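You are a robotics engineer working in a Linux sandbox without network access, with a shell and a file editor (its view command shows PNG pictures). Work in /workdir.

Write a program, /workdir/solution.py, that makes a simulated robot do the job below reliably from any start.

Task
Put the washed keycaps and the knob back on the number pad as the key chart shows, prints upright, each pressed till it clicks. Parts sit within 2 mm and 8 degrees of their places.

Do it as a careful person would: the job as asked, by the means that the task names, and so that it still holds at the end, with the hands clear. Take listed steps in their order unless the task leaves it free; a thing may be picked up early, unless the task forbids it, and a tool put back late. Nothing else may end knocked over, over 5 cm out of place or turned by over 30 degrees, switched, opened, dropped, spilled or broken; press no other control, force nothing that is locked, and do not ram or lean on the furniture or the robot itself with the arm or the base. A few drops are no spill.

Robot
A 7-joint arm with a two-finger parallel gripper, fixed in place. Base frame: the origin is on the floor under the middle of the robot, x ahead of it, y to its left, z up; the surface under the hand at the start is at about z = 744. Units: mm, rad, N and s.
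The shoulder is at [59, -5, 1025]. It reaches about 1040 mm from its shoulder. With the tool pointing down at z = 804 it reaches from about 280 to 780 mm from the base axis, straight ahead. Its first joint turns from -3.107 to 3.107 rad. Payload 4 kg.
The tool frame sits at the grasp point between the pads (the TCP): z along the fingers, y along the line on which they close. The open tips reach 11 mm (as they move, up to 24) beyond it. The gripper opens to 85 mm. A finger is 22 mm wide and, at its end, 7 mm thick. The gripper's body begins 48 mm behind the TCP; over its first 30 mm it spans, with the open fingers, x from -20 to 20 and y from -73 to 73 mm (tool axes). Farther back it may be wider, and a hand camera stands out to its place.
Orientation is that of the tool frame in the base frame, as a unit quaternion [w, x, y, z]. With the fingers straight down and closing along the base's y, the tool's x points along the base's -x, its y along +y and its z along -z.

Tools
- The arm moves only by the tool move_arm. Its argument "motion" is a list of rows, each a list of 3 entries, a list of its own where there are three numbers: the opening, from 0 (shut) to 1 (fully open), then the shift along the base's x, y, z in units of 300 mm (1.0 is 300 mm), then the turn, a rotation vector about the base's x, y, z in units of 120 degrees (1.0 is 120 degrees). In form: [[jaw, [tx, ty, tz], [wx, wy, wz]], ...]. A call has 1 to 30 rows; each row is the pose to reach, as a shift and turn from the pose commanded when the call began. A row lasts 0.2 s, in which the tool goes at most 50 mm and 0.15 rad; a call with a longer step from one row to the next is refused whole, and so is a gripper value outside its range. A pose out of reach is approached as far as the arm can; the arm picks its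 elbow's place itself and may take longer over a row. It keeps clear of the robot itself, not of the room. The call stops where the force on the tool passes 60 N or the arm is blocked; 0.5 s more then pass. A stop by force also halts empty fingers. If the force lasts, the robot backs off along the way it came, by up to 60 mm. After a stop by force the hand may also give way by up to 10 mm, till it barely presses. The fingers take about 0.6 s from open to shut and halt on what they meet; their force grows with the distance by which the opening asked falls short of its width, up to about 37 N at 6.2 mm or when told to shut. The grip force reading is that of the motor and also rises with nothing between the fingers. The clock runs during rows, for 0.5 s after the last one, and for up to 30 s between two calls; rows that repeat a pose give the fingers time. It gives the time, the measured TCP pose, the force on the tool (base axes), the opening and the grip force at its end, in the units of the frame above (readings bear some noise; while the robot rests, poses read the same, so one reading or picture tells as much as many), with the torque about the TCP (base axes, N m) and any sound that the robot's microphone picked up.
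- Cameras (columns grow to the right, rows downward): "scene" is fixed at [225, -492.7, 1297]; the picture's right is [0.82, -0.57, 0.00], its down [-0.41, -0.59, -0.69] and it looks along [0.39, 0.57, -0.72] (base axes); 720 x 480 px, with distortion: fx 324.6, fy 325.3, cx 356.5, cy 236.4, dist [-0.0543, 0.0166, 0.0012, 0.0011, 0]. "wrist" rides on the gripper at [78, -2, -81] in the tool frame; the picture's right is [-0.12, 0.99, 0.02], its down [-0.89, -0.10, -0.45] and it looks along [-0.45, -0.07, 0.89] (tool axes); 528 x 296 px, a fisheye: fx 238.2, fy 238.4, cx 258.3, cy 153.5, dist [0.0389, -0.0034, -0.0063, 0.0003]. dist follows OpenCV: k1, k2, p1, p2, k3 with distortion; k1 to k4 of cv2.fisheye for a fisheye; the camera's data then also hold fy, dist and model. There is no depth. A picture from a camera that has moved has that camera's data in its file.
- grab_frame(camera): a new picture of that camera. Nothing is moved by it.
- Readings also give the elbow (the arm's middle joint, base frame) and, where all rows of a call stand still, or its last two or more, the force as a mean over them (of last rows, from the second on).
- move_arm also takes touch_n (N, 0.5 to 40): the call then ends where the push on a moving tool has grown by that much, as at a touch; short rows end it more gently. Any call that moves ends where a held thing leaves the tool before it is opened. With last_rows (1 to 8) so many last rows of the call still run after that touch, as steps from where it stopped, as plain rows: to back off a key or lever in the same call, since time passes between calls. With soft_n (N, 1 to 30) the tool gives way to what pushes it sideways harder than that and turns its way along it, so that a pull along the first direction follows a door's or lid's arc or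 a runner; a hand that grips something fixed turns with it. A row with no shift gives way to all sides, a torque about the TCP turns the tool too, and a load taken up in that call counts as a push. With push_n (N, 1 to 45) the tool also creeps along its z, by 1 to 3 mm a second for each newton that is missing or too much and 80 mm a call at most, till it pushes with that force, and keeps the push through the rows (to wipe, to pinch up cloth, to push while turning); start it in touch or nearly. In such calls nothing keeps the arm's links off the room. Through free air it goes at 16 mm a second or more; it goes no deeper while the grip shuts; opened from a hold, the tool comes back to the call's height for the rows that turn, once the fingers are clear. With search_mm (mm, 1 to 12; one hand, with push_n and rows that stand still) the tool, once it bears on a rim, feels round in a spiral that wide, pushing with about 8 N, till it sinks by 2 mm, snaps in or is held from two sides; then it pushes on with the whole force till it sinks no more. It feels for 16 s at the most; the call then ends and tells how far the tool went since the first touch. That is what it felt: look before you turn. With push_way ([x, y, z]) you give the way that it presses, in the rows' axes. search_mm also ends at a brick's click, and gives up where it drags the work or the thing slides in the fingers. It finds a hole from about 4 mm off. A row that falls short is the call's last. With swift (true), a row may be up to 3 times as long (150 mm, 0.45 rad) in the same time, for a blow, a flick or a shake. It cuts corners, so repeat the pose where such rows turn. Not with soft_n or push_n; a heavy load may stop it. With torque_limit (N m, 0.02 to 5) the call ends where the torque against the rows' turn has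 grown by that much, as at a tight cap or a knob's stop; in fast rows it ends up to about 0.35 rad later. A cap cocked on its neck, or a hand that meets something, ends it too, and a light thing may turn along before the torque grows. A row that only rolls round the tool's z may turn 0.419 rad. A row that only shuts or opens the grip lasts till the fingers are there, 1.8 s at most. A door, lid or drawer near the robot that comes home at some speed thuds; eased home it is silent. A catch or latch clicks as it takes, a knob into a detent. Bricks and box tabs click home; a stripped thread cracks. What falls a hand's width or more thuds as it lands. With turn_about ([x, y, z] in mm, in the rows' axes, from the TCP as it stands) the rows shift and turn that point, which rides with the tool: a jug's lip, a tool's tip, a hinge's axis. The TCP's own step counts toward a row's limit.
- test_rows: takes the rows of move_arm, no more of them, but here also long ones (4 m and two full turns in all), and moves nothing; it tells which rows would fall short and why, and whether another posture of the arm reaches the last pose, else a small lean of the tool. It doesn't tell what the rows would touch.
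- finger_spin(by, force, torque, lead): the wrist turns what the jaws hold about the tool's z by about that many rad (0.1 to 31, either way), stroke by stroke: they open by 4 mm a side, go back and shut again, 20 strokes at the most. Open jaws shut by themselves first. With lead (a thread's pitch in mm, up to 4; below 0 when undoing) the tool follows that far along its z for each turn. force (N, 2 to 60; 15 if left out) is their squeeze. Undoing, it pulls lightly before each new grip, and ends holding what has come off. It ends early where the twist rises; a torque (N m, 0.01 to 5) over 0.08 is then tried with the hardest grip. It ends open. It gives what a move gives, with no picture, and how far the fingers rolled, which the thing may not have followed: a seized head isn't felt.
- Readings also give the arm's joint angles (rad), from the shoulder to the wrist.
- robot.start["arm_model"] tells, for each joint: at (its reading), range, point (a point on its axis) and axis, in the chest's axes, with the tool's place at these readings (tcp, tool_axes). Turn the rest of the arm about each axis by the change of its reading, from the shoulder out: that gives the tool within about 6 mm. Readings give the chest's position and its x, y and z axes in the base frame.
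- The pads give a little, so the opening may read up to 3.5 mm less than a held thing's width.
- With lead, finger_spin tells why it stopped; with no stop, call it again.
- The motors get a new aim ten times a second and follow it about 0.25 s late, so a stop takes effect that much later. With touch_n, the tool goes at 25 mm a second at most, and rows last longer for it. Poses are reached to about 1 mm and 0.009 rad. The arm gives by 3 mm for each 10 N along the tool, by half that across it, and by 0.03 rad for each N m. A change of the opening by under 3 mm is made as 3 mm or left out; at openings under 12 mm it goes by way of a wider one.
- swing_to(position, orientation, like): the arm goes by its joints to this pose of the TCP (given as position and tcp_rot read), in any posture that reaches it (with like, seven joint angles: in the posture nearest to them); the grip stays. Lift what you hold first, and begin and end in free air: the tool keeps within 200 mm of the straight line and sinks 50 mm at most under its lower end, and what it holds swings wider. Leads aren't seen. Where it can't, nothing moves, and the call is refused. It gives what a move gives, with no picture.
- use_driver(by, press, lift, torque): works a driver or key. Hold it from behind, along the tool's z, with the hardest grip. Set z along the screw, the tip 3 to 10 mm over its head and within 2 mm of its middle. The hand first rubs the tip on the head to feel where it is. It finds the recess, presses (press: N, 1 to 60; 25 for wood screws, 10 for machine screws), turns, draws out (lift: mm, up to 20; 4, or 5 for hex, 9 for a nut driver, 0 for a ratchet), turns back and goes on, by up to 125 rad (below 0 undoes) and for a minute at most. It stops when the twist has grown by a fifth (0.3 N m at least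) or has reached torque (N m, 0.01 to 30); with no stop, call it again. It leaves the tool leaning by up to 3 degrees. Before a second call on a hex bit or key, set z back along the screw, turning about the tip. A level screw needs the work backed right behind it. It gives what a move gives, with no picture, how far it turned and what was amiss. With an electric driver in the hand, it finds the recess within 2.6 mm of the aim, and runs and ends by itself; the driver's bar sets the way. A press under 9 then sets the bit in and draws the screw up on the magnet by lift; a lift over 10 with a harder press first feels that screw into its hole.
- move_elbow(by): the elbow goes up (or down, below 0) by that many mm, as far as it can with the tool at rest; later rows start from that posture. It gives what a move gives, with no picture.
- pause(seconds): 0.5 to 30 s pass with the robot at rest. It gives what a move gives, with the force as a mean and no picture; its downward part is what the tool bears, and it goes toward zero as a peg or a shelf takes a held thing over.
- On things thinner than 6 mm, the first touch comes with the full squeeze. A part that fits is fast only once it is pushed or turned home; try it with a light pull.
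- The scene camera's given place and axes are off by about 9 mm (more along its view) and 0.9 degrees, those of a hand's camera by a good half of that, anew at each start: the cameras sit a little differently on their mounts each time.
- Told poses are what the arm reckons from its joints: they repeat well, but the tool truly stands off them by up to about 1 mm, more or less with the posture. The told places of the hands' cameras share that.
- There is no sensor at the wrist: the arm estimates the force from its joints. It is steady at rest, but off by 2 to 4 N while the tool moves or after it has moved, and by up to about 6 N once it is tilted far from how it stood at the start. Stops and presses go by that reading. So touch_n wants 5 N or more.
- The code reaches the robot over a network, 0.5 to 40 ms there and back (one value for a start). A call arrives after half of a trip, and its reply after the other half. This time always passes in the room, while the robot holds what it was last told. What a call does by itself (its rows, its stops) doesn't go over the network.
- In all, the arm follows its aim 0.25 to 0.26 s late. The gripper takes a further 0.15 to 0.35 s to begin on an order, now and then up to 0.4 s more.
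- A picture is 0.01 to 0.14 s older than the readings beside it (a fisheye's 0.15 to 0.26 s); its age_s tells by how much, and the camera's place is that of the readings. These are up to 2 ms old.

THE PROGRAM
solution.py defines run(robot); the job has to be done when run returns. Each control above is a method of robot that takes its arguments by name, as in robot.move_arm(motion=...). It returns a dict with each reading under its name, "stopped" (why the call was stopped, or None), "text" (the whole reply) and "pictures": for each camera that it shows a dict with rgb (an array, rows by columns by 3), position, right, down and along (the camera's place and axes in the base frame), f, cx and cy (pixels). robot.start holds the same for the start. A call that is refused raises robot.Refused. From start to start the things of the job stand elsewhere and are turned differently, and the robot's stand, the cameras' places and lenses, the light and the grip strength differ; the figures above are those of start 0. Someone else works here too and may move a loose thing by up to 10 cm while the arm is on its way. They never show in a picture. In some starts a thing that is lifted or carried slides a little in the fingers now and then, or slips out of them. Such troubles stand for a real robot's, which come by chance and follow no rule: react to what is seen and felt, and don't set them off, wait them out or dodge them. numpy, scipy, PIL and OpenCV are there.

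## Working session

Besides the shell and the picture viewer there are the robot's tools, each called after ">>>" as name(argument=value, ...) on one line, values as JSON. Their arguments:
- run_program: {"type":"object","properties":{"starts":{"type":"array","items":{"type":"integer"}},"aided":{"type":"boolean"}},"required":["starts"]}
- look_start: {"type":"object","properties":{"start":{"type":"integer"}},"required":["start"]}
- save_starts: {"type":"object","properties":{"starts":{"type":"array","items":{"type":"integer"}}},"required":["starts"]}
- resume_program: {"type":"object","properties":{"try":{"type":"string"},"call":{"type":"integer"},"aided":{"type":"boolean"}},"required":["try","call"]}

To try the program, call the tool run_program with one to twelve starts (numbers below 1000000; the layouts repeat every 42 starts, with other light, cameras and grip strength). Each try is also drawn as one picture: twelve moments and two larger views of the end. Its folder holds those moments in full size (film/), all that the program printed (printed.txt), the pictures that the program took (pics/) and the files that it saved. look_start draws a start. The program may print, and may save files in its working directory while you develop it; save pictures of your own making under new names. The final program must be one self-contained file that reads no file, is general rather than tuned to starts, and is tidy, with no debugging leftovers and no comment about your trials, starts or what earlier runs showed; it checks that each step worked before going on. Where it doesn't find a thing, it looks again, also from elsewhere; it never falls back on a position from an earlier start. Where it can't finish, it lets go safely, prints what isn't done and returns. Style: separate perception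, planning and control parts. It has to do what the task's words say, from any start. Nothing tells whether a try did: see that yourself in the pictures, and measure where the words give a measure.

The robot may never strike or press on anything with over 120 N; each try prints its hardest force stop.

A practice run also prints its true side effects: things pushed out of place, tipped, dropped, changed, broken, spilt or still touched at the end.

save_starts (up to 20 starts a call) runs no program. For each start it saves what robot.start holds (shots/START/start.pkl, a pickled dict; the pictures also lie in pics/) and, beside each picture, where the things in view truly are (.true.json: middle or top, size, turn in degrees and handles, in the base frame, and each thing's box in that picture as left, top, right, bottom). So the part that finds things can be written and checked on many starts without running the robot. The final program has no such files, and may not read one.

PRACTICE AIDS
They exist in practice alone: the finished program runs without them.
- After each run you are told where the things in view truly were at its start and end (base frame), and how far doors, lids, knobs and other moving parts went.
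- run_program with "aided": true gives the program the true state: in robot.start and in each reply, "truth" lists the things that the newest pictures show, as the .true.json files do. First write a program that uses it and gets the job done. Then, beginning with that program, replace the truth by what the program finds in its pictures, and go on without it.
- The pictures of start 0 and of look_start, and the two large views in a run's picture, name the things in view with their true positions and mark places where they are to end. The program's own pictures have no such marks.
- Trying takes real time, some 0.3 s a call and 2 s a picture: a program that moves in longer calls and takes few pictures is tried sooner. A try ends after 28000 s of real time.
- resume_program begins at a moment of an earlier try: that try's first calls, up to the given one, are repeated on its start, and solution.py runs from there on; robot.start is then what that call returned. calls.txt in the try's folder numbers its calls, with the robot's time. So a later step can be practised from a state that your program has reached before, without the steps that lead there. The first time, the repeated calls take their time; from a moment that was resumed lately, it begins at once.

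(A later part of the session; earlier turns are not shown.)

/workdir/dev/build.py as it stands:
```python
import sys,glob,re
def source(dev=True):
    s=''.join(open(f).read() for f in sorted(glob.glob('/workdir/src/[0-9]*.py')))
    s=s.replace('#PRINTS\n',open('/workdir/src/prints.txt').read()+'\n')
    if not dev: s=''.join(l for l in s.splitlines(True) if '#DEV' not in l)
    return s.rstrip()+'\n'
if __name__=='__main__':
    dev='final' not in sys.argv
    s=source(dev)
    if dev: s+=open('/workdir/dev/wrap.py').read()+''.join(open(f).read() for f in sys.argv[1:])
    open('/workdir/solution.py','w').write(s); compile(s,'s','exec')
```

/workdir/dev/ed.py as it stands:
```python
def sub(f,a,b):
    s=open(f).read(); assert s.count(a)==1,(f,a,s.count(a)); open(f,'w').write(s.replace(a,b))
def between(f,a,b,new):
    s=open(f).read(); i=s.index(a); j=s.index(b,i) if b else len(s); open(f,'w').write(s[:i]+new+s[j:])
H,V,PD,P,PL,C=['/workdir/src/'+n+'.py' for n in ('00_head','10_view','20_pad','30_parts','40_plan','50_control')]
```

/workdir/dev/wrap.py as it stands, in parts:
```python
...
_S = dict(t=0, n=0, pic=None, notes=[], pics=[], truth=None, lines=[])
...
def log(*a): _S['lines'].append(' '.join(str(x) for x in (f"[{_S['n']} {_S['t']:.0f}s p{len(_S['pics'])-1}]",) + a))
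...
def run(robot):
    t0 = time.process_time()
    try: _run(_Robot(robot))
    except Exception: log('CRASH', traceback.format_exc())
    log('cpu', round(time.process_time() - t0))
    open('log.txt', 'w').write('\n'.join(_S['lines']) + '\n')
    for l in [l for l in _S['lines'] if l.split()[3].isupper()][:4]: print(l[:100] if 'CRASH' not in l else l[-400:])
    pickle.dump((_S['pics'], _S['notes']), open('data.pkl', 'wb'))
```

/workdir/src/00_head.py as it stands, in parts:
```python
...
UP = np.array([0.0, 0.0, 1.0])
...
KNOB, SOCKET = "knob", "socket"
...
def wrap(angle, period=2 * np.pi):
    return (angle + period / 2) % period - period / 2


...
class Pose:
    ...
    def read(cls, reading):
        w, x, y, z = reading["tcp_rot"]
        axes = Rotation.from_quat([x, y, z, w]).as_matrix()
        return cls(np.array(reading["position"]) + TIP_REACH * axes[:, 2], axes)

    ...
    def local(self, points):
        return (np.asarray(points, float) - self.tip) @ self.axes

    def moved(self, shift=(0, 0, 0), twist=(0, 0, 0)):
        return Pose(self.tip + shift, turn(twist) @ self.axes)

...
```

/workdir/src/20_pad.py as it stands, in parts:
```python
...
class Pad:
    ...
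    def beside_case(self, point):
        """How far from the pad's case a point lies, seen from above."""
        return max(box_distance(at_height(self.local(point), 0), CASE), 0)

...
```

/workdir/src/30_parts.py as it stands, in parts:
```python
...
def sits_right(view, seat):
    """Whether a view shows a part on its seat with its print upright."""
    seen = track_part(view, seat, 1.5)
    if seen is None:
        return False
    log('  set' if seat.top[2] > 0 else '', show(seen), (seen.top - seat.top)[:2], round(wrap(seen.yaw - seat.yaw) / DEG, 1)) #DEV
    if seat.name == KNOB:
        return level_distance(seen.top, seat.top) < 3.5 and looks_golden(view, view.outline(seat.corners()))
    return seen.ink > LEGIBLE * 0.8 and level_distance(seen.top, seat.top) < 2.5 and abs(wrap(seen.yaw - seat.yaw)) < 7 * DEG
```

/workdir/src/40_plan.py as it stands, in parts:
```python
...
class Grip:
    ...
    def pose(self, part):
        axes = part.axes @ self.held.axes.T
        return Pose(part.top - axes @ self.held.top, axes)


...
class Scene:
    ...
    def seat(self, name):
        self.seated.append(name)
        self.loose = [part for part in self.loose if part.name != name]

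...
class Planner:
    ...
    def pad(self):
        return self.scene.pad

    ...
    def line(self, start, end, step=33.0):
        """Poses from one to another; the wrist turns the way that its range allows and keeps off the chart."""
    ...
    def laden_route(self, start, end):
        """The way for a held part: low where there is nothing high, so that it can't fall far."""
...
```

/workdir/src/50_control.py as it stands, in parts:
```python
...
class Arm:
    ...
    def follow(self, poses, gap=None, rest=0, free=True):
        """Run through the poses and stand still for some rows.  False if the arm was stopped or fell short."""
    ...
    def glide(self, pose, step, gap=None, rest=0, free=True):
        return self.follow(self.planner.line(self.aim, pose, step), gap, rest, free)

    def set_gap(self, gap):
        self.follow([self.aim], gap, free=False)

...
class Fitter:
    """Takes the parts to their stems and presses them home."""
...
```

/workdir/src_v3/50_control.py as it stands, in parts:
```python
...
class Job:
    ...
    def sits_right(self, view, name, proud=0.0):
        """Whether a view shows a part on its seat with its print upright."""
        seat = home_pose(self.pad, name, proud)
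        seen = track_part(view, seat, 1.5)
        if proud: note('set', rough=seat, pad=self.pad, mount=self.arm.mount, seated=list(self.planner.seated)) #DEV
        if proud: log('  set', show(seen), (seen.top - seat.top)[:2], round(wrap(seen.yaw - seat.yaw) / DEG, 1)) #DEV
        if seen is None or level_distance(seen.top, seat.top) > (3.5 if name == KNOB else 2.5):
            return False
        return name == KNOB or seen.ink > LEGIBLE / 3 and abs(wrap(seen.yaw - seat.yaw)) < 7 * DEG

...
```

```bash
        print("All keycaps and the knob have clicked home.")
E
python3 - <<'E'
exec(open('/workdir/dev/ed.py').read())
sub(H,'from functools import lru_cache','from functools import lru_cache, partial')
sub(H,'''    @property
    def lean(self):''','''    @classmethod
    def read(cls, reading):
        w, x, y, z = reading["tcp_rot"]
        axes = Rotation.from_quat([x, y, z, w]).as_matrix()
        return cls(np.array(reading["position"]) + TIP_REACH * axes[:, 2], axes)

    @property
    def lean(self):''')
sub(PL,'SPARE_GAP, RELEASE_GAP = 8.0, 5.5','SPARE_GAP, SQUEEZE, RELEASE_GAP = 8.0, 4.0, 5.5  # how far the fingers are asked to stand off a part, or in it')
sub(PL,'''    def pose(self, part):
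''','''    def sunk(self, gap):
        """How far a cap has slid down the pads if they have followed its tapered sides to this gap."""
        return 0.0 if self.held.name == KNOB else 2.0 * max(self.width - gap, 0)

    def pose(self, part):
''')
sub(P,'''    @property
    def yaw(self):''','''    @property
    def sure(self):
        return not self.vague and self.lead > 0.2 and self.misfit < 0.25

    @property
    def yaw(self):''')
between(P,'def resting_pose','def track_part','''def resting_pose(patches, rough, pad):
    """How a part lies on the mat, on whichever face."""
    spot = at_height(rough.middle, pad.origin[2])
    leans = [(0, 0, 0), (np.pi, 0, 0), (rough.side_tilt, 0, 0), (0, rough.side_tilt, 0)]
    fits = [replace(rough, vague=False).resting(spot, turn_z(yaw * DEG) @ rough.axes @ turn(lean))
            for lean in leans for yaw in range(0, 360, 30)]
    fits = sorted((fit_part(patches[:1], fit, rounds=5) for fit in fits), key=lambda fit: fit.misfit)
    part = best_fit(patches, fits[:16])
    if part.name == KNOB and part.tilt > 3 and part.ink < LEGIBLE:
        part = fit_part(patches, part.resting(at_height(part.top, spot[2]), np.eye(3)))
    return part


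def weigh_sightings(views, sightings, sought, pad):
    """What doubtful sightings at one place are, by all views: the upright part that was read there, or the part
    sought on some face.  The result is vague if neither fits well, and None if nothing does."""
    rough = replace(sightings[0], name=sought, vague=True)
    rough = rough.resting(at_height(rough.top, pad.origin[2]), rough.axes)
    patches = [Patch(view, np.vstack([rough.corners(), sightings[0].corners()]), 6.0) for view in views]
    patches = [patch for patch in patches if patch.shown > 0.9]
    if not patches:
        return None
    part = best_fit(patches, [resting_pose(patches, rough, pad)] + [part for part in sightings if not part.vague])
    log('resting', show(part), round(part.tilt / DEG), pad.local(rough.top)) #DEV
    return part if part.misfit < 0.4 else rough if part.misfit < 0.8 else None


''')
E
python3 dev/build.py && export OMP_NUM_THREADS=1 && cat > dev/t19.py <<'E'
# replay the 3-view inspections of a run with the present perception
exec(open('/workdir/dev/off.py').read())
import itertools
cur={}
def show(p):
    s=f'{p.name} m{p.misfit:.2f} i{p.ink:.2f} tilt {p.tilt/DEG:.0f}'
    return s
def log(*a): pass
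class FS(Scout):
    def __init__(s,n,views): s.scene=Scene(); s.scene.pad=n['pad']; s.scene.seated=n.get('seated',[]); s.v=views; s.arm=type('A',(),dict(mount=0))
    def close_views(s,r): return iter(s.v)
ims=[]
for run in sys.argv[2:]:
    pics,notes=load(run); done=[]
    for k,g in itertools.groupby([x for x in notes if x[0]=='inspect'],key=lambda x:tuple(x[2]['rough'].top)):
        g=list(g); n=g[0][2]; r=n['rough']
        if len(g)<3 or n['pad'].local(r.middle)[2]>16 or any(level_distance(r.top,d)<8 for d in done): continue
        done.append(r.top)
        views=[view_of(pics[i],n['mount']) for _,i,_ in g]; t0=time.time()
        p=FS(n,views).inspect_on_mat(r)
        T=[t for t in pics[g[0][1]][2] or [] if level_distance(t['centre'],r.middle)<14]
        txt=f"{run} {g[0][1]} {r.name} -> "+(show(p)+' vague'*p.vague if p else 'None')
        print(txt,'| truth',[t['tilt'] for t in T],n['pad'].local(r.middle).round(),round(time.time()-t0,1))
        if p is not None and (p.name==KNOB or p.vague) or p is None and T: ims.append(crop(views[0],r.middle,36,3,[(p,(0,255,0))],f"{run} {g[0][1]}"))
sheet(ims,8,sys.argv[1])
E
(python3 dev/t19.py out/a.png 13:3 13:11 13:10 > out/1.txt 2>&1 &) ; python3 dev/t19.py out/b.png 13:9 13:7 13:4; sleep 5; cat out/1.txt
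```

```text
13:9 20 - -> None | truth [] [-234.   85.    6.] 1.0
13:9 33 + -> + m0.14 i0.03 tilt 99 | truth [104] [159.   7.   6.] 6.7
13:9 49 Num -> None | truth [] [ 53. -48.   6.] 0.5
13:9 55 Num -> Num m0.07 i1.31 tilt 180 | truth [180] [-60.  51.   6.] 3.8
13:9 68 Num -> None | truth [] [50. 78.  6.] 0.6
13:9 71 Num -> None | truth [] [-51.  83.   6.] 1.6
13:9 78 Num -> None | truth [] [-50. -46.   6.] 1.7
13:9 128 8 -> None | truth [] [-56.  34.   6.] 2.9
13:9 169 8 -> None | truth [] [-65.  32.   6.] 2.8
13:9 315 knob -> None | truth [] [-45. -57.   7.] 0.1
13:9 319 knob -> None | truth [] [ 37. -63.   7.] 1.5
13:9 322 knob -> None | truth [0] [-46. -66.   7.] 7.4
13:9 337 knob -> knob m0.00 i0.00 tilt 0 vague | truth [] [ -4. -67.   7.] 12.2
13:9 349 knob -> None | truth [] [-50.  72.   7.] 2.7
13:9 352 knob -> knob m0.31 i0.00 tilt 93 | truth [] [-143.   12.    7.] 12.7
13:9 358 knob -> knob m0.20 i0.00 tilt 93 | truth [] [-150.    8.    7.] 10.8
13:9 361 knob -> knob m0.00 i0.00 tilt 0 vague | truth [] [-93. -77.   7.] 9.5
13:9 365 knob -> None | truth [] [-35. -79.   7.] 6.6
13:9 374 knob -> knob m0.00 i0.00 tilt 0 vague | truth [] [-21. -70.   7.] 10.6
13:7 34 x -> None | truth [] [-50.  76.   6.] 0.6
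13:7 50 / -> None | truth [] [ 50. -48.   6.] 0.1
13:7 53 / -> / m0.17 i0.03 tilt 99 | truth [104] [70.  7.  6.] 3.6
13:7 78 0 -> None | truth [] [49. 75.  6.] 0.3
13:7 88 0 -> 0 m0.15 i0.04 tilt 99 | truth [104] [ 75. -54.   6.] 5.7
13:7 135 knob -> knob m0.13 i0.83 tilt 180 | truth [] [-99.  61.   7.] 9.0
13:4 39 Num -> None | truth [] [-54. -44.   6.] 0.6
13:4 54 4 -> 4 m0.04 i1.69 tilt 180 | truth [180] [-64. -23.   5.] 3.0
13:4 58 4 -> 4 m0.04 i1.97 tilt 180 | truth [180] [-195.  -83.    6.] 3.5
13:4 75 0 -> None | truth [] [50. 75.  5.] 0.1
13:4 85 0 -> 0 m0.10 i0.98 tilt 180 | truth [180] [ 67. -70.   5.] 6.9
13:4 110 0 -> None | truth [] [-50.  78.   5.] 0.5
13:4 164 knob -> None | truth [] [-31.  94.   7.] 0.1
13:4 171 knob -> knob m0.15 i0.00 tilt 0 | truth [] [-99.  55.   7.] 1.5
13:3 23 - -> None | truth [] [ 50. -48.   5.] 1.1
13:3 26 - -> None | truth [] [50. 77.  5.] 1.3
13:3 29 - -> - m0.16 i0.07 tilt 99 | truth [104] [-99. -47.   5.] 5.1
13:3 39 + -> None | truth [] [-50.  79.   5.] 0.8
13:3 104 Num -> None | truth [] [-53. -48.   5.] 0.3
13:3 115 Num -> Num m0.05 i1.59 tilt 180 | truth [180] [88. 29.  5.] 3.8
13:3 218 8 -> None | truth [] [-99.  -5.   5.] 4.0
13:3 278 3 -> 3 m0.00 i0.00 tilt 0 vague | truth [104, 0] [ 99. -17.   5.] 5.6
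13:11 74 8 -> 8 m0.16 i0.01 tilt 99 | truth [104] [-99. -11.   5.] 4.5
13:11 123 knob -> knob m0.22 i0.00 tilt 93 | truth [] [-52.  40.   7.] 7.5
13:11 140 knob -> None | truth [] [-50.  74.   7.] 2.4
13:10 51 Num -> Num m0.24 i0.06 tilt 99 | truth [104] [99. 61.  6.] 4.4
13:10 89 . -> . m0.14 i0.00 tilt 99 | truth [104] [ 67. -43.   6.] 3.4
13:10 93 . -> . m0.18 i0.09 tilt 99 | truth [104] [111. -89.   8.] 4.3
13:10 117 0 -> 0 m0.07 i1.21 tilt 180 | truth [180] [89. -7.  6.] 5.4
13:10 141 7 -> 7 m0.14 i0.06 tilt 99 | truth [104] [-95.  40.   6.] 4.5
13:10 159 8 -> 8 m0.05 i1.68 tilt 180 | truth [180] [65. -2.  6.] 3.0
13:10 163 8 -> 8 m0.19 i0.07 tilt 99 | truth [104] [225.  37.   8.] 4.0
```

```bash
cd /workdir && python3 -c "
import cv2,numpy as np
cv2.imwrite('out/a.png',np.vstack([cv2.imread('out/a.png'),cv2.imread('out/b.png')]))"
cat > dev/hook_drop.py <<'E'


# practice only: let go of parts on purpose, to exercise the recovery
_rng = {}
_dropped = set()
_carry = Fitter.carry
def _drop_carry(self, end):
    grip = self.grip
    rng = _rng.setdefault('r', np.random.default_rng(int(abs(self.pad.origin[1]) * 1000)))
    if end.name not in _dropped and self.pad.beside_case(end.top) == 0:
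        _dropped.add(end.name)
        if rng.random() < DROP_P or end.name == KNOB:
            poses = self.planner.laden_route(self.arm.aim, grip.pose(end).moved(8 * UP))
            want = rng.choice([0, 0, rng.uniform(0, 14), rng.uniform(0, 14), rng.uniform(14, 120)])
            if want:
                k = max(2, next(i for i, p in enumerate(poses) if self.pad.beside_case(p.tip) < want))
                fine = self.planner.line(poses[k - 1], poses[k], 1)
                path = poses[:k] + [next((p for p in fine if self.pad.beside_case(p.tip) < want), fine[0]).moved(rng.uniform(-6, 6, 3) * [1, 1, 0])]
            else:
                ks = [i for i, p in enumerate(poses) if self.pad.beside_case(p.tip) == 0 and p.tip[2] > self.planner.travel_z - 1]
                k = rng.choice(ks); path = poses[:k] + [poses[k].moved(rng.uniform(-9, 9, 3) * [1, 1, 0])]
            self.arm.follow(path)
            self.arm.set_gap(self.arm.gap + 12); self.arm.glide(self.arm.aim.moved(20 * UP), 15)
            log('DROP', end.name, self.pad.local(self.arm.pose.tip)); self.scene.astray = True; self.grip = None
            return False
    return _carry(self, end)
Fitter.carry = _drop_carry
DROP_P = 0.4
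E
python3 - <<'E'
exec(open('/workdir/dev/ed.py').read())
sub(P,"""    log('  set' if seat.top[2] > 0 else '', show""","""    log('  set', show""")
sub('dev/wrap.py',"""    for l in [l for l in _S['lines'] if l.split()[3].isupper()][:4]: print(l[:100] if 'CRASH' not in l else l[-400:])""",
"""    import collections; print(dict(collections.Counter(l.split()[3] for l in _S['lines'] if l.split()[3].isupper())), *[l[-400:] for l in _S['lines'] if 'CRASH' in l])""")
E
python3 dev/build.py
```

```text
(no output)
```

View /workdir/out/a.png

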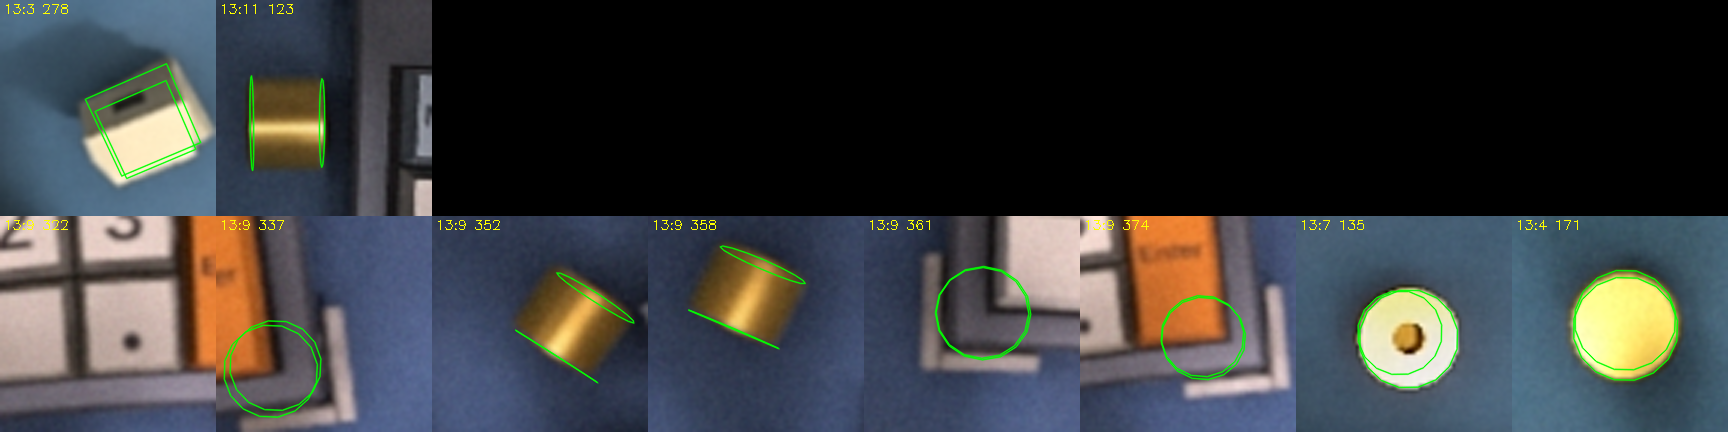

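>>> run_program(starts=[96,97,98,99,100,101,102,103,104,105,106,107])

```text
start 96: the program ran to its end; ended at 664 s after 431 calls; force stops 0; side effects: none; picture: runs/014_start96/film.png
truly, at the start (base frame, mm): keycap middle [683.0, -361.0, 743.0], turned 7.0 degrees; keycap middle [581.0, -48.0, 743.0], turned -43.0 degrees; keycap middle [656.0, 53.0, 743.0], turned 55.0 degrees; keycap middle [651.0, -25.0, 743.0], turned -104.0 degrees; long keycap middle [631.0, -300.0, 743.0], turned -60.0 degrees; long keycap middle [705.0, -280.0, 743.0], turned 110.0 degrees; wide keycap middle [564.0, -236.0, 743.0], turned -132.0 degrees; keycap middle [616.0, 115.0, 743.0], turned -67.0 degrees; keycap middle [519.0, -341.0, 743.0], turned -86.0 degrees; keycap middle [568.0, -298.0, 743.0], turned 85.0 degrees; keycap middle [731.0, -17.0, 743.0], turned -132.0 degrees; keycap middle [717.0, -67.0, 743.0], turned -142.0 degrees; keycap middle [625.0, -247.0, 743.0], turned -132.0 degrees; keycap middle [592.0, -2.0, 743.0], turned 166.0 degrees; keycap middle [665.0, -92.0, 743.0], turned -57.0 degrees; keycap middle [680.0, -315.0, 743.0], turned -83.0 degrees
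truly, at the end (base frame, mm): keycap middle [667.0, -146.0, 763.0], turned -100.0 degrees; keycap middle [663.0, -164.0, 763.0], turned -100.0 degrees; keycap middle [660.0, -182.0, 763.0], turned -100.0 degrees; keycap middle [657.0, -200.0, 763.0], turned -100.0 degrees; long keycap middle [630.0, -195.0, 763.0], turned -100.0 degrees; long keycap middle [594.0, -188.0, 763.0], turned -101.0 degrees; wide keycap middle [593.0, -142.0, 763.0], turned -100.0 degrees; keycap middle [588.0, -169.0, 763.0], turned -100.0 degrees; keycap middle [613.0, -136.0, 763.0], turned -100.0 degrees; keycap middle [610.0, -154.0, 763.0], turned -100.0 degrees; keycap middle [606.0, -172.0, 763.0], turned -100.0 degrees; keycap middle [631.0, -139.0, 763.0], turned -100.0 degrees; keycap middle [628.0, -157.0, 763.0], turned -100.0 degrees; keycap middle [624.0, -175.0, 763.0], turned -100.0 degrees; keycap middle [649.0, -143.0, 763.0], turned -101.0 degrees; keycap middle [645.0, -160.0, 763.0], turned -100.0 degrees
All keycaps and the knob have clicked home.
{'DOUBT': 1}

start 97: the program ran to its end; ended at 717 s after 451 calls; force stops 0; side effects: none; picture: runs/014_start97/film.png
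truly, at the start (base frame, mm): keycap middle [599.0, 25.0, 759.0], turned 102.0 degrees; keycap middle [571.0, -417.0, 759.0], turned 132.0 degrees; keycap middle [503.0, -327.0, 759.0], turned 68.0 degrees; keycap middle [680.0, -71.0, 759.0], turned -103.0 degrees; long keycap middle [659.0, -313.0, 759.0], turned 57.0 degrees; long keycap middle [569.0, -362.0, 759.0], turned -170.0 degrees; wide keycap middle [511.0, -270.0, 759.0], turned -73.0 degrees; keycap middle [610.0, -292.0, 759.0], turned 101.0 degrees; keycap middle [625.0, -131.0, 759.0], turned -136.0 degrees; keycap middle [711.0, -133.0, 759.0], turned -123.0 degrees; keycap middle [624.0, -407.0, 759.0], turned 135.0 degrees; keycap middle [557.0, -48.0, 759.0], turned -156.0 degrees; keycap middle [656.0, -367.0, 759.0], turned -110.0 degrees; keycap middle [498.0, -403.0, 759.0], turned -21.0 degrees; keycap middle [541.0, -88.0, 759.0], turned 70.0 degrees; keycap middle [639.0, -40.0, 759.0], turned 112.0 degrees
truly, at the end (base frame, mm): keycap middle [640.0, -188.0, 779.0], turned -103.0 degrees; keycap middle [635.0, -206.0, 779.0], turned -104.0 degrees; keycap middle [631.0, -223.0, 779.0], turned -103.0 degrees; keycap middle [627.0, -240.0, 779.0], turned -103.0 degrees; long keycap middle [601.0, -234.0, 779.0], turned -103.0 degrees; long keycap middle [567.0, -226.0, 779.0], turned -103.0 degrees; wide keycap middle [568.0, -181.0, 779.0], turned -103.0 degrees; keycap middle [562.0, -207.0, 779.0], turned -103.0 degrees; keycap middle [587.0, -176.0, 779.0], turned -103.0 degrees; keycap middle [583.0, -193.0, 779.0], turned -103.0 degrees; keycap middle [579.0, -211.0, 779.0], turned -103.0 degrees; keycap middle [605.0, -180.0, 779.0], turned -103.0 degrees; keycap middle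 [601.0, -198.0, 779.0], turned -103.0 degrees; keycap middle [597.0, -215.0, 779.0], turned -103.0 degrees; keycap middle [622.0, -184.0, 779.0], turned -104.0 degrees; keycap middle [618.0, -202.0, 779.0], turned -103.0 degrees
All keycaps and the knob have clicked home.
{}

start 98: the program ran to its end; ended at 698 s after 444 calls; force stops 0; side effects: none; picture: runs/014_start98/film.png
truly, at the start (base frame, mm): keycap middle [574.0, -294.0, 744.0], turned -78.0 degrees; keycap middle [606.0, 48.0, 744.0], turned -142.0 degrees; keycap middle [642.0, -339.0, 744.0], turned -129.0 degrees; keycap middle [676.0, -12.0, 744.0], turned 121.0 degrees; long keycap middle [707.0, -221.0, 744.0], turned -8.0 degrees; long keycap middle [640.0, -283.0, 744.0], turned 122.0 degrees; wide keycap middle [598.0, -202.0, 744.0], turned -97.0 degrees; keycap middle [578.0, -353.0, 744.0], turned 53.0 degrees; keycap middle [665.0, -235.0, 744.0], turned 74.0 degrees; keycap middle [733.0, 77.0, 744.0], turned -88.0 degrees; keycap middle [649.0, 65.0, 744.0], turned 21.0 degrees; keycap middle [744.0, -6.0, 744.0], turned -77.0 degrees; keycap middle [682.0, 35.0, 744.0], turned -51.0 degrees; keycap middle [628.0, 126.0, 744.0], turned -77.0 degrees; keycap middle [701.0, -328.0, 744.0], turned -139.0 degrees; keycap middle [577.0, -40.0, 744.0], turned 28.0 degrees
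truly, at the end (base frame, mm): keycap middle [686.0, -103.0, 764.0], turned -93.0 degrees; keycap middle [685.0, -121.0, 764.0], turned -93.0 degrees; keycap middle [684.0, -139.0, 764.0], turned -93.0 degrees; keycap middle [683.0, -156.0, 764.0], turned -93.0 degrees; long keycap middle [656.0, -155.0, 764.0], turned -93.0 degrees; long keycap middle [621.0, -152.0, 764.0], turned -94.0 degrees; wide keycap middle [615.0, -107.0, 764.0], turned -94.0 degrees; keycap middle [613.0, -134.0, 764.0], turned -94.0 degrees; keycap middle [633.0, -100.0, 764.0], turned -88.0 degrees; keycap middle [632.0, -117.0, 764.0], turned -94.0 degrees; keycap middle [631.0, -135.0, 764.0], turned -94.0 degrees; keycap middle [651.0, -101.0, 764.0], turned -94.0 degrees; keycap middle [650.0, -119.0, 764.0], turned -94.0 degrees; keycap middle [649.0, -136.0, 764.0], turned -94.0 degrees; keycap middle [669.0, -102.0, 764.0], turned -94.0 degrees; keycap middle [667.0, -120.0, 764.0], turned -99.0 degrees
All keycaps and the knob have clicked home.
{}

start 99: the program ran to its end; ended at 781 s after 479 calls; force stops 0; side effects: none; picture: runs/014_start99/film.png
truly, at the start (base frame, mm): keycap middle [554.0, -339.0, 749.0], turned -146.0 degrees; keycap middle [561.0, -447.0, 749.0], turned 153.0 degrees; keycap middle [557.0, -160.0, 749.0], turned -85.0 degrees; keycap middle [589.0, -59.0, 749.0], turned -91.0 degrees; long keycap middle [632.0, -354.0, 749.0], turned -103.0 degrees; long keycap middle [547.0, -404.0, 749.0], turned 166.0 degrees; wide keycap middle [493.0, -324.0, 749.0], turned 30.0 degrees; keycap middle [633.0, -75.0, 749.0], turned -42.0 degrees; keycap middle [492.0, -444.0, 749.0], turned -80.0 degrees; keycap middle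 [643.0, -34.0, 749.0], turned 66.0 degrees; keycap middle [596.0, 3.0, 749.0], turned -100.0 degrees; keycap middle [689.0, -129.0, 749.0], turned 143.0 degrees; keycap middle [490.0, -392.0, 749.0], turned 51.0 degrees; keycap middle [644.0, -421.0, 749.0], turned -100.0 degrees; keycap middle [611.0, -486.0, 749.0], turned 148.0 degrees; keycap middle [613.0, -128.0, 749.0], turned 34.0 degrees
truly, at the end (base frame, mm): keycap middle [631.0, -230.0, 769.0], turned -105.0 degrees; keycap middle [626.0, -248.0, 769.0], turned -105.0 degrees; keycap middle [621.0, -265.0, 769.0], turned -106.0 degrees; keycap middle [616.0, -283.0, 769.0], turned -106.0 degrees; long keycap middle [590.0, -276.0, 769.0], turned -106.0 degrees; long keycap middle [554.0, -266.0, 769.0], turned -105.0 degrees; wide keycap middle [558.0, -219.0, 769.0], turned -105.0 degrees; keycap middle [550.0, -246.0, 769.0], turned -105.0 degrees; keycap middle [578.0, -215.0, 769.0], turned -105.0 degrees; keycap middle [573.0, -233.0, 769.0], turned -106.0 degrees; keycap middle [568.0, -251.0, 769.0], turned -105.0 degrees; keycap middle [596.0, -220.0, 769.0], turned -105.0 degrees; keycap middle [591.0, -238.0, 769.0], turned -105.0 degrees; keycap middle [586.0, -256.0, 769.0], turned -105.0 degrees; keycap middle [613.0, -225.0, 769.0], turned -105.0 degrees; keycap middle [609.0, -243.0, 769.0], turned -105.0 degrees
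All keycaps and the knob have clicked home.
{'STOPPED': 1, 'LOST': 1, 'MISSET': 1, 'DOUBT': 1}

start 100: the program ran to its end; ended at 667 s after 440 calls; force stops 0; side effects: none; picture: runs/014_start100/film.png
truly, at the start (base frame, mm): keycap middle [578.0, 143.0, 746.0], turned -103.0 degrees; keycap middle [655.0, 187.0, 746.0], turned 103.0 degrees; keycap middle [597.0, -135.0, 746.0], turned -142.0 degrees; keycap middle [620.0, 132.0, 746.0], turned 32.0 degrees; long keycap middle [642.0, -109.0, 746.0], turned 49.0 degrees; long keycap middle [719.0, -45.0, 746.0], turned 46.0 degrees; wide keycap middle [611.0, -49.0, 746.0], turned -70.0 degrees; keycap middle [540.0, 163.0, 746.0], turned 58.0 degrees; keycap middle [607.0, -188.0, 746.0], turned 160.0 degrees; keycap middle [610.0, 182.0, 746.0], turned 77.0 degrees; keycap middle [561.0, 220.0, 746.0], turned 168.0 degrees; keycap middle [603.0, 237.0, 746.0], turned 59.0 degrees; keycap middle [684.0, 165.0, 746.0], turned 123.0 degrees; keycap middle [676.0, -67.0, 746.0], turned -113.0 degrees; keycap middle [739.0, -137.0, 746.0], turned -90.0 degrees; keycap middle [668.0, -176.0, 746.0], turned 5.0 degrees
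truly, at the end (base frame, mm): keycap middle [665.0, 67.0, 766.0], turned -81.0 degrees; keycap middle [668.0, 50.0, 766.0], turned -82.0 degrees; keycap middle [671.0, 32.0, 766.0], turned -81.0 degrees; keycap middle [674.0, 14.0, 766.0], turned -81.0 degrees; long keycap middle [647.0, 10.0, 766.0], turned -82.0 degrees; long keycap middle [612.0, 5.0, 766.0], turned -81.0 degrees; wide keycap middle [596.0, 48.0, 766.0], turned -81.0 degrees; keycap middle [600.0, 21.0, 766.0], turned -81.0 degrees; keycap middle [612.0, 59.0, 766.0], turned -80.0 degrees; keycap middle [615.0, 41.0, 766.0], turned -81.0 degrees; keycap middle [618.0, 24.0, 766.0], turned -81.0 degrees; keycap middle [630.0, 62.0, 766.0], turned -81.0 degrees; keycap middle [633.0, 44.0, 766.0], turned -81.0 degrees; keycap middle [636.0, 27.0, 766.0], turned -81.0 degrees; keycap middle [648.0, 65.0, 766.0], turned -81.0 degrees; keycap middle [650.0, 47.0, 766.0], turned -81.0 degrees
All keycaps and the knob have clicked home.
{'DOUBT': 1}

start 101: the program ran to its end; ended at 717 s after 444 calls; force stops 0; side effects: none; picture: runs/014_start101/film.png
truly, at the start (base frame, mm): keycap middle [690.0, -140.0, 752.0], turned -56.0 degrees; keycap middle [590.0, 132.0, 752.0], turned -88.0 degrees; keycap middle [699.0, -242.0, 752.0], turned 106.0 degrees; keycap middle [644.0, 58.0, 752.0], turned -123.0 degrees; long keycap middle [590.0, -130.0, 752.0], turned 176.0 degrees; long keycap middle [762.0, -100.0, 752.0], turned -131.0 degrees; wide keycap middle [668.0, -177.0, 752.0], turned -140.0 degrees; keycap middle [607.0, -184.0, 752.0], turned -118.0 degrees; keycap middle [714.0, 53.0, 752.0], turned 50.0 degrees; keycap middle [643.0, -217.0, 752.0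], turned -23.0 degrees; keycap middle [731.0, -219.0, 752.0], turned 151.0 degrees; keycap middle [631.0, 171.0, 752.0], turned -141.0 degrees; keycap middle [544.0, 192.0, 752.0], turned 139.0 degrees; keycap middle [730.0, 140.0, 752.0], turned -57.0 degrees; keycap middle [763.0, -186.0, 752.0], turned -113.0 degrees; keycap middle [590.0, 41.0, 752.0], turned -140.0 degrees
truly, at the end (base frame, mm): keycap middle [691.0, 1.0, 771.0], turned -85.0 degrees; keycap middle [692.0, -16.0, 771.0], turned -87.0 degrees; keycap middle [694.0, -34.0, 771.0], turned -85.0 degrees; keycap middle [695.0, -52.0, 771.0], turned -85.0 degrees; long keycap middle [669.0, -54.0, 771.0], turned -85.0 degrees; long keycap middle [634.0, -57.0, 771.0], turned -85.0 degrees; wide keycap middle [621.0, -14.0, 771.0], turned -85.0 degrees; keycap middle [624.0, -40.0, 771.0], turned -85.0 degrees; keycap middle [638.0, -4.0, 771.0], turned -85.0 degrees; keycap middle [640.0, -21.0, 771.0], turned -85.0 degrees; keycap middle [641.0, -39.0, 771.0], turned -85.0 degrees; keycap middle [656.0, -2.0, 771.0], turned -82.0 degrees; keycap middle [657.0, -20.0, 771.0], turned -86.0 degrees; keycap middle [659.0, -37.0, 771.0], turned -85.0 degrees; keycap middle [673.0, 0.0, 771.0], turned -84.0 degrees; keycap middle [675.0, -18.0, 771.0], turned -85.0 degrees
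All keycaps and the knob have clicked home.
{'DOUBT': 1}

start 102: the program ran to its end; ended at 714 s after 446 calls; force stops 0; side effects: none; picture: runs/014_start102/film.png
truly, at the start (base frame, mm): keycap middle [593.0, 310.0, 751.0], turned -35.0 degrees; keycap middle [577.0, -63.0, 751.0], turned -132.0 degrees; keycap middle [568.0, 399.0, 751.0], turned -125.0 degrees; keycap middle [725.0, -24.0, 751.0], turned 10.0 degrees; long keycap middle [649.0, -68.0, 751.0], turned 43.0 degrees; long keycap middle [739.0, 11.0, 751.0], turned 82.0 degrees; wide keycap middle [579.0, -15.0, 751.0], turned 175.0 degrees; keycap middle [645.0, 3.0, 751.0], turned 68.0 degrees; keycap middle [572.0, 203.0, 751.0], turned 14.0 degrees; keycap middle [750.0, -91.0, 751.0], turned -53.0 degrees; keycap middle [603.0, 274.0, 751.0], turned -119.0 degrees; keycap middle [609.0, 205.0, 751.0], turned 126.0 degrees; keycap middle [682.0, 196.0, 751.0], turned 97.0 degrees; keycap middle [544.0, 232.0, 751.0], turned -40.0 degrees; keycap middle [678.0, -116.0, 751.0], turned -51.0 degrees; keycap middle [675.0, 269.0, 751.0], turned -26.0 degrees
truly, at the end (base frame, mm): keycap middle [664.0, 133.0, 771.0], turned -83.0 degrees; keycap middle [666.0, 114.0, 771.0], turned -83.0 degrees; keycap middle [668.0, 96.0, 771.0], turned -83.0 degrees; keycap middle [670.0, 78.0, 771.0], turned -83.0 degrees; long keycap middle [643.0, 75.0, 771.0], turned -83.0 degrees; long keycap middle [606.0, 70.0, 771.0], turned -84.0 degrees; wide keycap middle [592.0, 115.0, 771.0], turned -84.0 degrees; keycap middle [595.0, 88.0, 771.0], turned -83.0 degrees; keycap middle [609.0, 126.0, 771.0], turned -85.0 degrees; keycap middle [611.0, 108.0, 771.0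], turned -83.0 degrees; keycap middle [613.0, 90.0, 771.0], turned -83.0 degrees; keycap middle [627.0, 128.0, 771.0], turned -84.0 degrees; keycap middle [629.0, 110.0, 771.0], turned -84.0 degrees; keycap middle [631.0, 92.0, 771.0], turned -83.0 degrees; keycap middle [645.0, 131.0, 771.0], turned -80.0 degrees; keycap middle [648.0, 112.0, 771.0], turned -84.0 degrees
All keycaps and the knob have clicked home.
{}

start 103: the program ran to its end; ended at 707 s after 443 calls; force stops 0; side effects: none; picture: runs/014_start103/film.png
truly, at the start (base frame, mm): keycap middle [697.0, -387.0, 755.0], turned -52.0 degrees; keycap middle [637.0, -354.0, 755.0], turned -129.0 degrees; keycap middle [761.0, -15.0, 755.0], turned 80.0 degrees; keycap middle [547.0, -302.0, 755.0], turned -173.0 degrees; long keycap middle [622.0, -303.0, 755.0], turned -63.0 degrees; long keycap middle [581.0, -246.0, 755.0], turned -65.0 degrees; wide keycap middle [711.0, -285.0, 755.0], turned 149.0 degrees; keycap middle [617.0, -5.0, 755.0], turned 147.0 degrees; keycap middle [543.0, -377.0, 755.0], turned -156.0 degrees; keycap middle [643.0, 95.0, 755.0], turned 35.0 degrees; keycap middle [643.0, -242.0, 755.0], turned -63.0 degrees; keycap middle [661.0, 11.0, 755.0], turned 13.0 degrees; keycap middle [734.0, -56.0, 755.0], turned 69.0 degrees; keycap middle [676.0, -318.0, 755.0], turned -12.0 degrees; keycap middle [682.0, -50.0, 755.0], turned 85.0 degrees; keycap middle [671.0, 70.0, 755.0], turned -151.0 degrees
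truly, at the end (base frame, mm): keycap middle [678.0, -139.0, 776.0], turned -97.0 degrees; keycap middle [676.0, -158.0, 776.0], turned -99.0 degrees; keycap middle [673.0, -176.0, 776.0], turned -99.0 degrees; keycap middle [670.0, -195.0, 776.0], turned -99.0 degrees; long keycap middle [642.0, -191.0, 776.0], turned -99.0 degrees; long keycap middle [605.0, -185.0, 776.0], turned -99.0 degrees; wide keycap middle [603.0, -137.0, 776.0], turned -98.0 degrees; keycap middle [599.0, -165.0, 776.0], turned -99.0 degrees; keycap middle [623.0, -131.0, 776.0], turned -98.0 degrees; keycap middle [620.0, -149.0, 776.0], turned -100.0 degrees; keycap middle [617.0, -168.0, 776.0], turned -99.0 degrees; keycap middle [641.0, -134.0, 776.0], turned -99.0 degrees; keycap middle [639.0, -152.0, 776.0], turned -99.0 degrees; keycap middle [636.0, -171.0, 776.0], turned -99.0 degrees; keycap middle [660.0, -136.0, 776.0], turned -99.0 degrees; keycap middle [657.0, -155.0, 776.0], turned -101.0 degrees
All keycaps and the knob have clicked home.
{}

start 104: the program ran to its end; ended at 684 s after 436 calls; force stops 0; side effects: none; picture: runs/014_start104/film.png
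truly, at the start (base frame, mm): keycap middle [611.0, 9.0, 749.0], turned -41.0 degrees; keycap middle [577.0, -330.0, 749.0], turned -118.0 degrees; keycap middle [518.0, -335.0, 749.0], turned 37.0 degrees; keycap middle [674.0, -286.0, 749.0], turned 34.0 degrees; long keycap middle [611.0, -293.0, 749.0], turned 101.0 degrees; long keycap middle [683.0, -242.0, 749.0], turned -31.0 degrees; wide keycap middle [553.0, -198.0, 749.0], turned 82.0 degrees; keycap middle [658.0, 14.0, 749.0], turned -87.0 degrees; keycap middle [592.0, -244.0, 749.0], turned 73.0 degrees; keycap middle [670.0, -37.0, 749.0], turned -105.0 degrees; keycap middle [628.0, 62.0, 749.0], turned -173.0 degrees; keycap middle [728.0, -13.0, 749.0], turned 75.0 degrees; keycap middle [742.0, -63.0, 749.0], turned 138.0 degrees; keycap middle [593.0, -39.0, 749.0], turned -145.0 degrees; keycap middle [516.0, -249.0, 749.0], turned -131.0 degrees; keycap middle [636.0, -344.0, 749.0], turned 157.0 degrees
truly, at the end (base frame, mm): keycap middle [667.0, -121.0, 769.0], turned -105.0 degrees; keycap middle [662.0, -138.0, 769.0], turned -105.0 degrees; keycap middle [658.0, -156.0, 769.0], turned -105.0 degrees; keycap middle [653.0, -173.0, 769.0], turned -105.0 degrees; long keycap middle [627.0, -166.0, 769.0], turned -105.0 degrees; long keycap middle [592.0, -157.0, 769.0], turned -105.0 degrees; wide keycap middle [595.0, -111.0, 769.0], turned -105.0 degrees; keycap middle [588.0, -137.0, 769.0], turned -105.0 degrees; keycap middle [615.0, -107.0, 769.0], turned -105.0 degrees; keycap middle [610.0, -124.0, 769.0], turned -105.0 degrees; keycap middle [606.0, -142.0, 769.0], turned -105.0 degrees; keycap middle [632.0, -112.0, 769.0], turned -105.0 degrees; keycap middle [628.0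, -129.0, 769.0], turned -105.0 degrees; keycap middle [623.0, -146.0, 769.0], turned -105.0 degrees; keycap middle [650.0, -116.0, 769.0], turned -105.0 degrees; keycap middle [645.0, -134.0, 769.0], turned -105.0 degrees
All keycaps and the knob have clicked home.
{'DOUBT': 1}

start 105: the program ran to its end; ended at 676 s after 438 calls; force stops 0; side effects: none; picture: runs/014_start105/film.png
truly, at the start (base frame, mm): keycap middle [661.0, -84.0, 758.0], turned -112.0 degrees; keycap middle [596.0, -249.0, 758.0], turned -97.0 degrees; keycap middle [631.0, 51.0, 758.0], turned 171.0 degrees; keycap middle [669.0, -332.0, 758.0], turned 26.0 degrees; long keycap middle [514.0, -240.0, 758.0], turned 15.0 degrees; long keycap middle [657.0, -289.0, 758.0], turned 94.0 degrees; wide keycap middle [598.0, -332.0, 758.0], turned 115.0 degrees; keycap middle [670.0, 48.0, 758.0], turned 170.0 degrees; keycap middle [708.0, -83.0, 758.0], turned -20.0 degrees; keycap middle [512.0, -284.0, 758.0], turned -118.0 degrees; keycap middle [584.0, 3.0, 758.0], turned 81.0 degrees; keycap middle [660.0, -47.0, 758.0], turned 59.0 degrees; keycap middle [497.0, -360.0, 758.0], turned -19.0 degrees; keycap middle [570.0, -41.0, 758.0], turned 95.0 degrees; keycap middle [566.0, -364.0, 758.0], turned 26.0 degrees; keycap middle [631.0, -375.0, 758.0], turned -103.0 degrees
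truly, at the end (base frame, mm): keycap middle [662.0, -150.0, 778.0], turned -106.0 degrees; keycap middle [658.0, -167.0, 778.0], turned -105.0 degrees; keycap middle [653.0, -185.0, 778.0], turned -105.0 degrees; keycap middle [648.0, -202.0, 778.0], turned -105.0 degrees; long keycap middle [622.0, -195.0, 778.0], turned -105.0 degrees; long keycap middle [587.0, -186.0, 778.0], turned -106.0 degrees; wide keycap middle [590.0, -140.0, 778.0], turned -105.0 degrees; keycap middle [583.0, -166.0, 778.0], turned -105.0 degrees; keycap middle [610.0, -135.0, 778.0], turned -105.0 degrees; keycap middle [605.0, -153.0, 778.0], turned -106.0 degrees; keycap middle [600.0, -171.0, 778.0], turned -106.0 degrees; keycap middle [627.0, -140.0, 778.0], turned -105.0 degrees; keycap middle [623.0, -158.0, 778.0], turned -106.0 degrees; keycap middle [618.0, -175.0, 778.0], turned -105.0 degrees; keycap middle [645.0, -145.0, 778.0], turned -105.0 degrees; keycap middle [640.0, -162.0, 778.0], turned -105.0 degrees
All keycaps and the knob have clicked home.
{'STOPPED': 1, 'DOUBT': 1}

start 106: the program ran to its end; ended at 694 s after 432 calls; force stops 0; side effects: none; picture: runs/014_start106/film.png
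truly, at the start (base frame, mm): keycap middle [676.0, 170.0, 749.0], turned 155.0 degrees; keycap middle [618.0, -136.0, 749.0], turned -67.0 degrees; keycap middle [680.0, -201.0, 749.0], turned 67.0 degrees; keycap middle [542.0, -250.0, 749.0], turned 141.0 degrees; long keycap middle [712.0, -167.0, 749.0], turned -96.0 degrees; long keycap middle [647.0, -182.0, 749.0], turned -9.0 degrees; wide keycap middle [579.0, -110.0, 749.0], turned 133.0 degrees; keycap middle [542.0, -185.0, 749.0], turned 148.0 degrees; keycap middle [631.0, 126.0, 749.0], turned 70.0 degrees; keycap middle [622.0, 65.0, 749.0], turned 101.0 degrees; keycap middle [607.0, -268.0, 749.0], turned -41.0 degrees; keycap middle [715.0, -248.0, 749.0], turned -17.0 degrees; keycap middle [687.0, 54.0, 749.0], turned -47.0 degrees; keycap middle [634.0, 247.0, 749.0], turned -53.0 degrees; keycap middle [744.0, 33.0, 749.0], turned -111.0 degrees; keycap middle [747.0, 117.0, 749.0], turned -138.0 degrees
truly, at the end (base frame, mm): keycap middle [688.0, -14.0, 770.0], turned -101.0 degrees; keycap middle [685.0, -33.0, 770.0], turned -102.0 degrees; keycap middle [681.0, -51.0, 770.0], turned -101.0 degrees; keycap middle [677.0, -70.0, 770.0], turned -101.0 degrees; long keycap middle [649.0, -64.0, 770.0], turned -101.0 degrees; long keycap middle [613.0, -57.0, 770.0], turned -102.0 degrees; wide keycap middle [613.0, -9.0, 770.0], turned -101.0 degrees; keycap middle [607.0, -36.0, 770.0], turned -102.0 degrees; keycap middle [633.0, -3.0, 770.0], turned -102.0 degrees; keycap middle [629.0, -22.0, 770.0], turned -102.0 degrees; keycap middle [626.0, -40.0, 770.0], turned -102.0 degrees; keycap middle [652.0, -7.0, 770.0], turned -101.0 degrees; keycap middle [648.0, -25.0, 770.0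], turned -101.0 degrees; keycap middle [644.0, -44.0, 770.0], turned -102.0 degrees; keycap middle [670.0, -11.0, 770.0], turned -102.0 degrees; keycap middle [666.0, -29.0, 770.0], turned -101.0 degrees
All keycaps and the knob have clicked home.
{}

start 107: the program ran to its end; ended at 701 s after 445 calls; force stops 0; side effects: none; picture: runs/014_start107/film.png
truly, at the start (base frame, mm): keycap middle [565.0, 53.0, 757.0], turned 19.0 degrees; keycap middle [729.0, 60.0, 757.0], turned -175.0 degrees; keycap middle [544.0, 189.0, 757.0], turned 30.0 degrees; keycap middle [686.0, 111.0, 757.0], turned -114.0 degrees; long keycap middle [595.0, -146.0, 757.0], turned 132.0 degrees; long keycap middle [652.0, -207.0, 757.0], turned -79.0 degrees; wide keycap middle [731.0, -140.0, 757.0], turned 20.0 degrees; keycap middle [706.0, -209.0, 757.0], turned -113.0 degrees; keycap middle [641.0, -156.0, 757.0], turned 55.0 degrees; keycap middle [565.0, -193.0, 757.0], turned -130.0 degrees; keycap middle [701.0, 158.0, 757.0], turned 148.0 degrees; keycap middle [636.0, 107.0, 757.0], turned 75.0 degrees; keycap middle [635.0, 154.0, 757.0], turned 97.0 degrees; keycap middle [573.0, 91.0, 757.0], turned 115.0 degrees; keycap middle [567.0, -246.0, 757.0], turned -117.0 degrees; keycap middle [632.0, -249.0, 757.0], turned 88.0 degrees
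truly, at the end (base frame, mm): keycap middle [669.0, -21.0, 777.0], turned -89.0 degrees; keycap middle [670.0, -39.0, 777.0], turned -89.0 degrees; keycap middle [670.0, -57.0, 777.0], turned -89.0 degrees; keycap middle [670.0, -74.0, 777.0], turned -89.0 degrees; long keycap middle [644.0, -75.0, 777.0], turned -89.0 degrees; long keycap middle [608.0, -76.0, 777.0], turned -88.0 degrees; wide keycap middle [599.0, -32.0, 777.0], turned -89.0 degrees; keycap middle [599.0, -58.0, 777.0], turned -89.0 degrees; keycap middle [616.0, -22.0, 777.0], turned -88.0 degrees; keycap middle [616.0, -40.0, 777.0], turned -88.0 degrees; keycap middle [617.0, -58.0, 777.0], turned -88.0 degrees; keycap middle [634.0, -22.0, 777.0], turned -89.0 degrees; keycap middle [634.0, -40.0, 777.0], turned -89.0 degrees; keycap middle [635.0, -57.0, 777.0], turned -88.0 degrees; keycap middle [652.0, -22.0, 777.0], turned -89.0 degrees; keycap middle [652.0, -39.0, 777.0], turned -89.0 degrees
All keycaps and the knob have clicked home.
{'DOUBT': 1}
```

```bash
cd /workdir && cp -r src src_v4 && grep -h DOUBT runs/014*/log.txt; grep -h elbow runs/014_start98/log.txt | head -3; cat > dev/yw.py <<'E'
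import glob,re,sys,numpy as np
Y={'deep':[],'edge':[]}
for f in [f for r in sys.argv[1:] for f in sorted(glob.glob(f'runs/{int(r):03d}*/log.txt'))]:
    tag=f[6:8]+':'+f[14:-8]; L=open(f).read().split('\n')
    for i,l in enumerate(L):
        if '  press' in l and 'knob' not in l:
            y=float(L[i-1].split()[-1]); j=max(k for k in range(i) if 'inspect' in L[k]); edge='-2.4]' in L[j+1]
            Y['edge' if edge else 'deep'].append(y)
            if abs(y)>2.2:
                print(tag); print('\n'.join(re.sub(r'^\[\d+ \d+s ','[',x)[:95] for x in L[j:i+1]))
for k,v in Y.items(): print(k,len(v),np.percentile(np.abs(v),[50,90,99,100]))
E
python3 dev/yw.py 14
```

```text
[434 654s p72] DOUBT ['+', 'Enter', '/', 'Num']
[438 704s p61] DOUBT ['Enter']
[430 671s p63] DOUBT ['Enter']
[432 664s p64] DOUBT ['Enter']
[439 689s p61] DOUBT ['+', 'Enter']
[425 652s p61] DOUBT ['Enter']
[473 769s p71] DOUBT ['Enter']
[43 63s p18]   elbow [-0.628, 1.059, -0.827, 1.082, 0.733, 1.278, 1.386] [-0.391, 0.925, -0.208, 1.096, 0.18, 1.14, 1.695]
14:101
[p35] inspect 4 4 m0.03 i2.55 moved [-0.1 -0.1  0. ] 0 lead 2.29  
[p35]   take [ 0.   0.  -6.2] lean 0 roll 23 0.61 [0.246, 0.923, -0.084, 1.244, 0.084, 0.976, 0
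[p35]   gap 15.5 16.0 28.6
[p35]   lower 1.0 [0.2 0.5 0.5] [ 0.  -0.5  2.3] 15.6
[p36]   set 4 m0.02 i2.67 [0.3 0.6] 3.4
[p36]   press 4 -0.1 36.0 [ 1.3 -0.5 35.5] after -1.1
14:102
[p43] inspect 7 7 m0.04 i2.41 moved [ 0.6 -0.1  0. ] 0 lead 1.0  
[p43]   take [ 0.   0.  -2.4] lean 0 roll -6 0.22 [0.257, 0.846, 0.07, 1.283, -0.061, 1.016, -0
[p43]   gap 14.9 14.4 19.7
[p43]   lower 3.0 [ 0.   0.2 -1.9] [0.6 0.2 4.5] 14.4
[p44]   set 7 m0.02 i2.72 [0.2 0. ] 3.9
[p44]   press 7 0.1 36.0 [ 1.8 -1.2 37. ] after -1.1
14:105
[p51] inspect 9 9 m0.03 i2.74 moved [ 0.2 -0.6  0. ] 0 lead 1.0  
[p51]   take [ 0.   0.  -2.4] lean 0 roll 2 0.26 [-0.246, 0.846, 0.126, 1.253, -0.112, 1.052, 0
[p51]   gap 14.8 14.1 15.7
[p51]   lower 3.0 [ 0.7 -0.3 -1. ] [-0.7  0.8  3.4] 14.1
[p51] STOPPED stopped in row 1: the held thing left the tool; the commanded pose is now the mea
[p52]   set 9 m0.07 i1.72 [ 0.2 -0.1] 5.6
[p52]   press 9 -0.2 22.0 [ 1.2  0.  20.7] after -1.3
14:98
[p45] inspect 8 8 m0.04 i2.39 moved [-0.2  0.2  0. ] 0 lead 1.0  
[p45]   take [ 0.   0.  -2.4] lean 0 roll -82 0.26 [0.058, 0.939, 0.536, 1.21, -0.475, 1.115, -
[p45]   gap 14.4 13.5 20.2
[p45]   lower 3.0 [-0.1 -0.3 -0.9] [-2.2 -1.2  3.1] 13.5
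[p46]   set 8 m0.04 i2.40 [-0.4 -0.2] -4.8
[p46]   press 8 -0.6 36.0 [ 1.8 -1.4 34.5] after -1.6
14:98
[p51] inspect 1 1 m0.04 i2.45 moved [ 0.3 -0.9  0. ] 0 lead 1.0  
[p51]   take [ 0.   0.  -2.4] lean 0 roll -84 0.26 [0.112, 0.946, 0.595, 1.218, -0.522, 1.129, 
[p51]   gap 14.4 13.5 16.3
[p51]   lower 3.0 [ 0.2 -0.1 -0.8] [-1.5 -1.3  2.7] 13.5
[p52]   set 1 m0.05 i2.06 [-0.4 -0. ] 5.6
[p52]   press 1 -0.4 36.0 [ 1.9 -1.7 34.9] after -1.7
deep 132 [0.2   0.7   1.976 3.4  ]
edge 72 [0.3 1.2 5.6 5.6]
```

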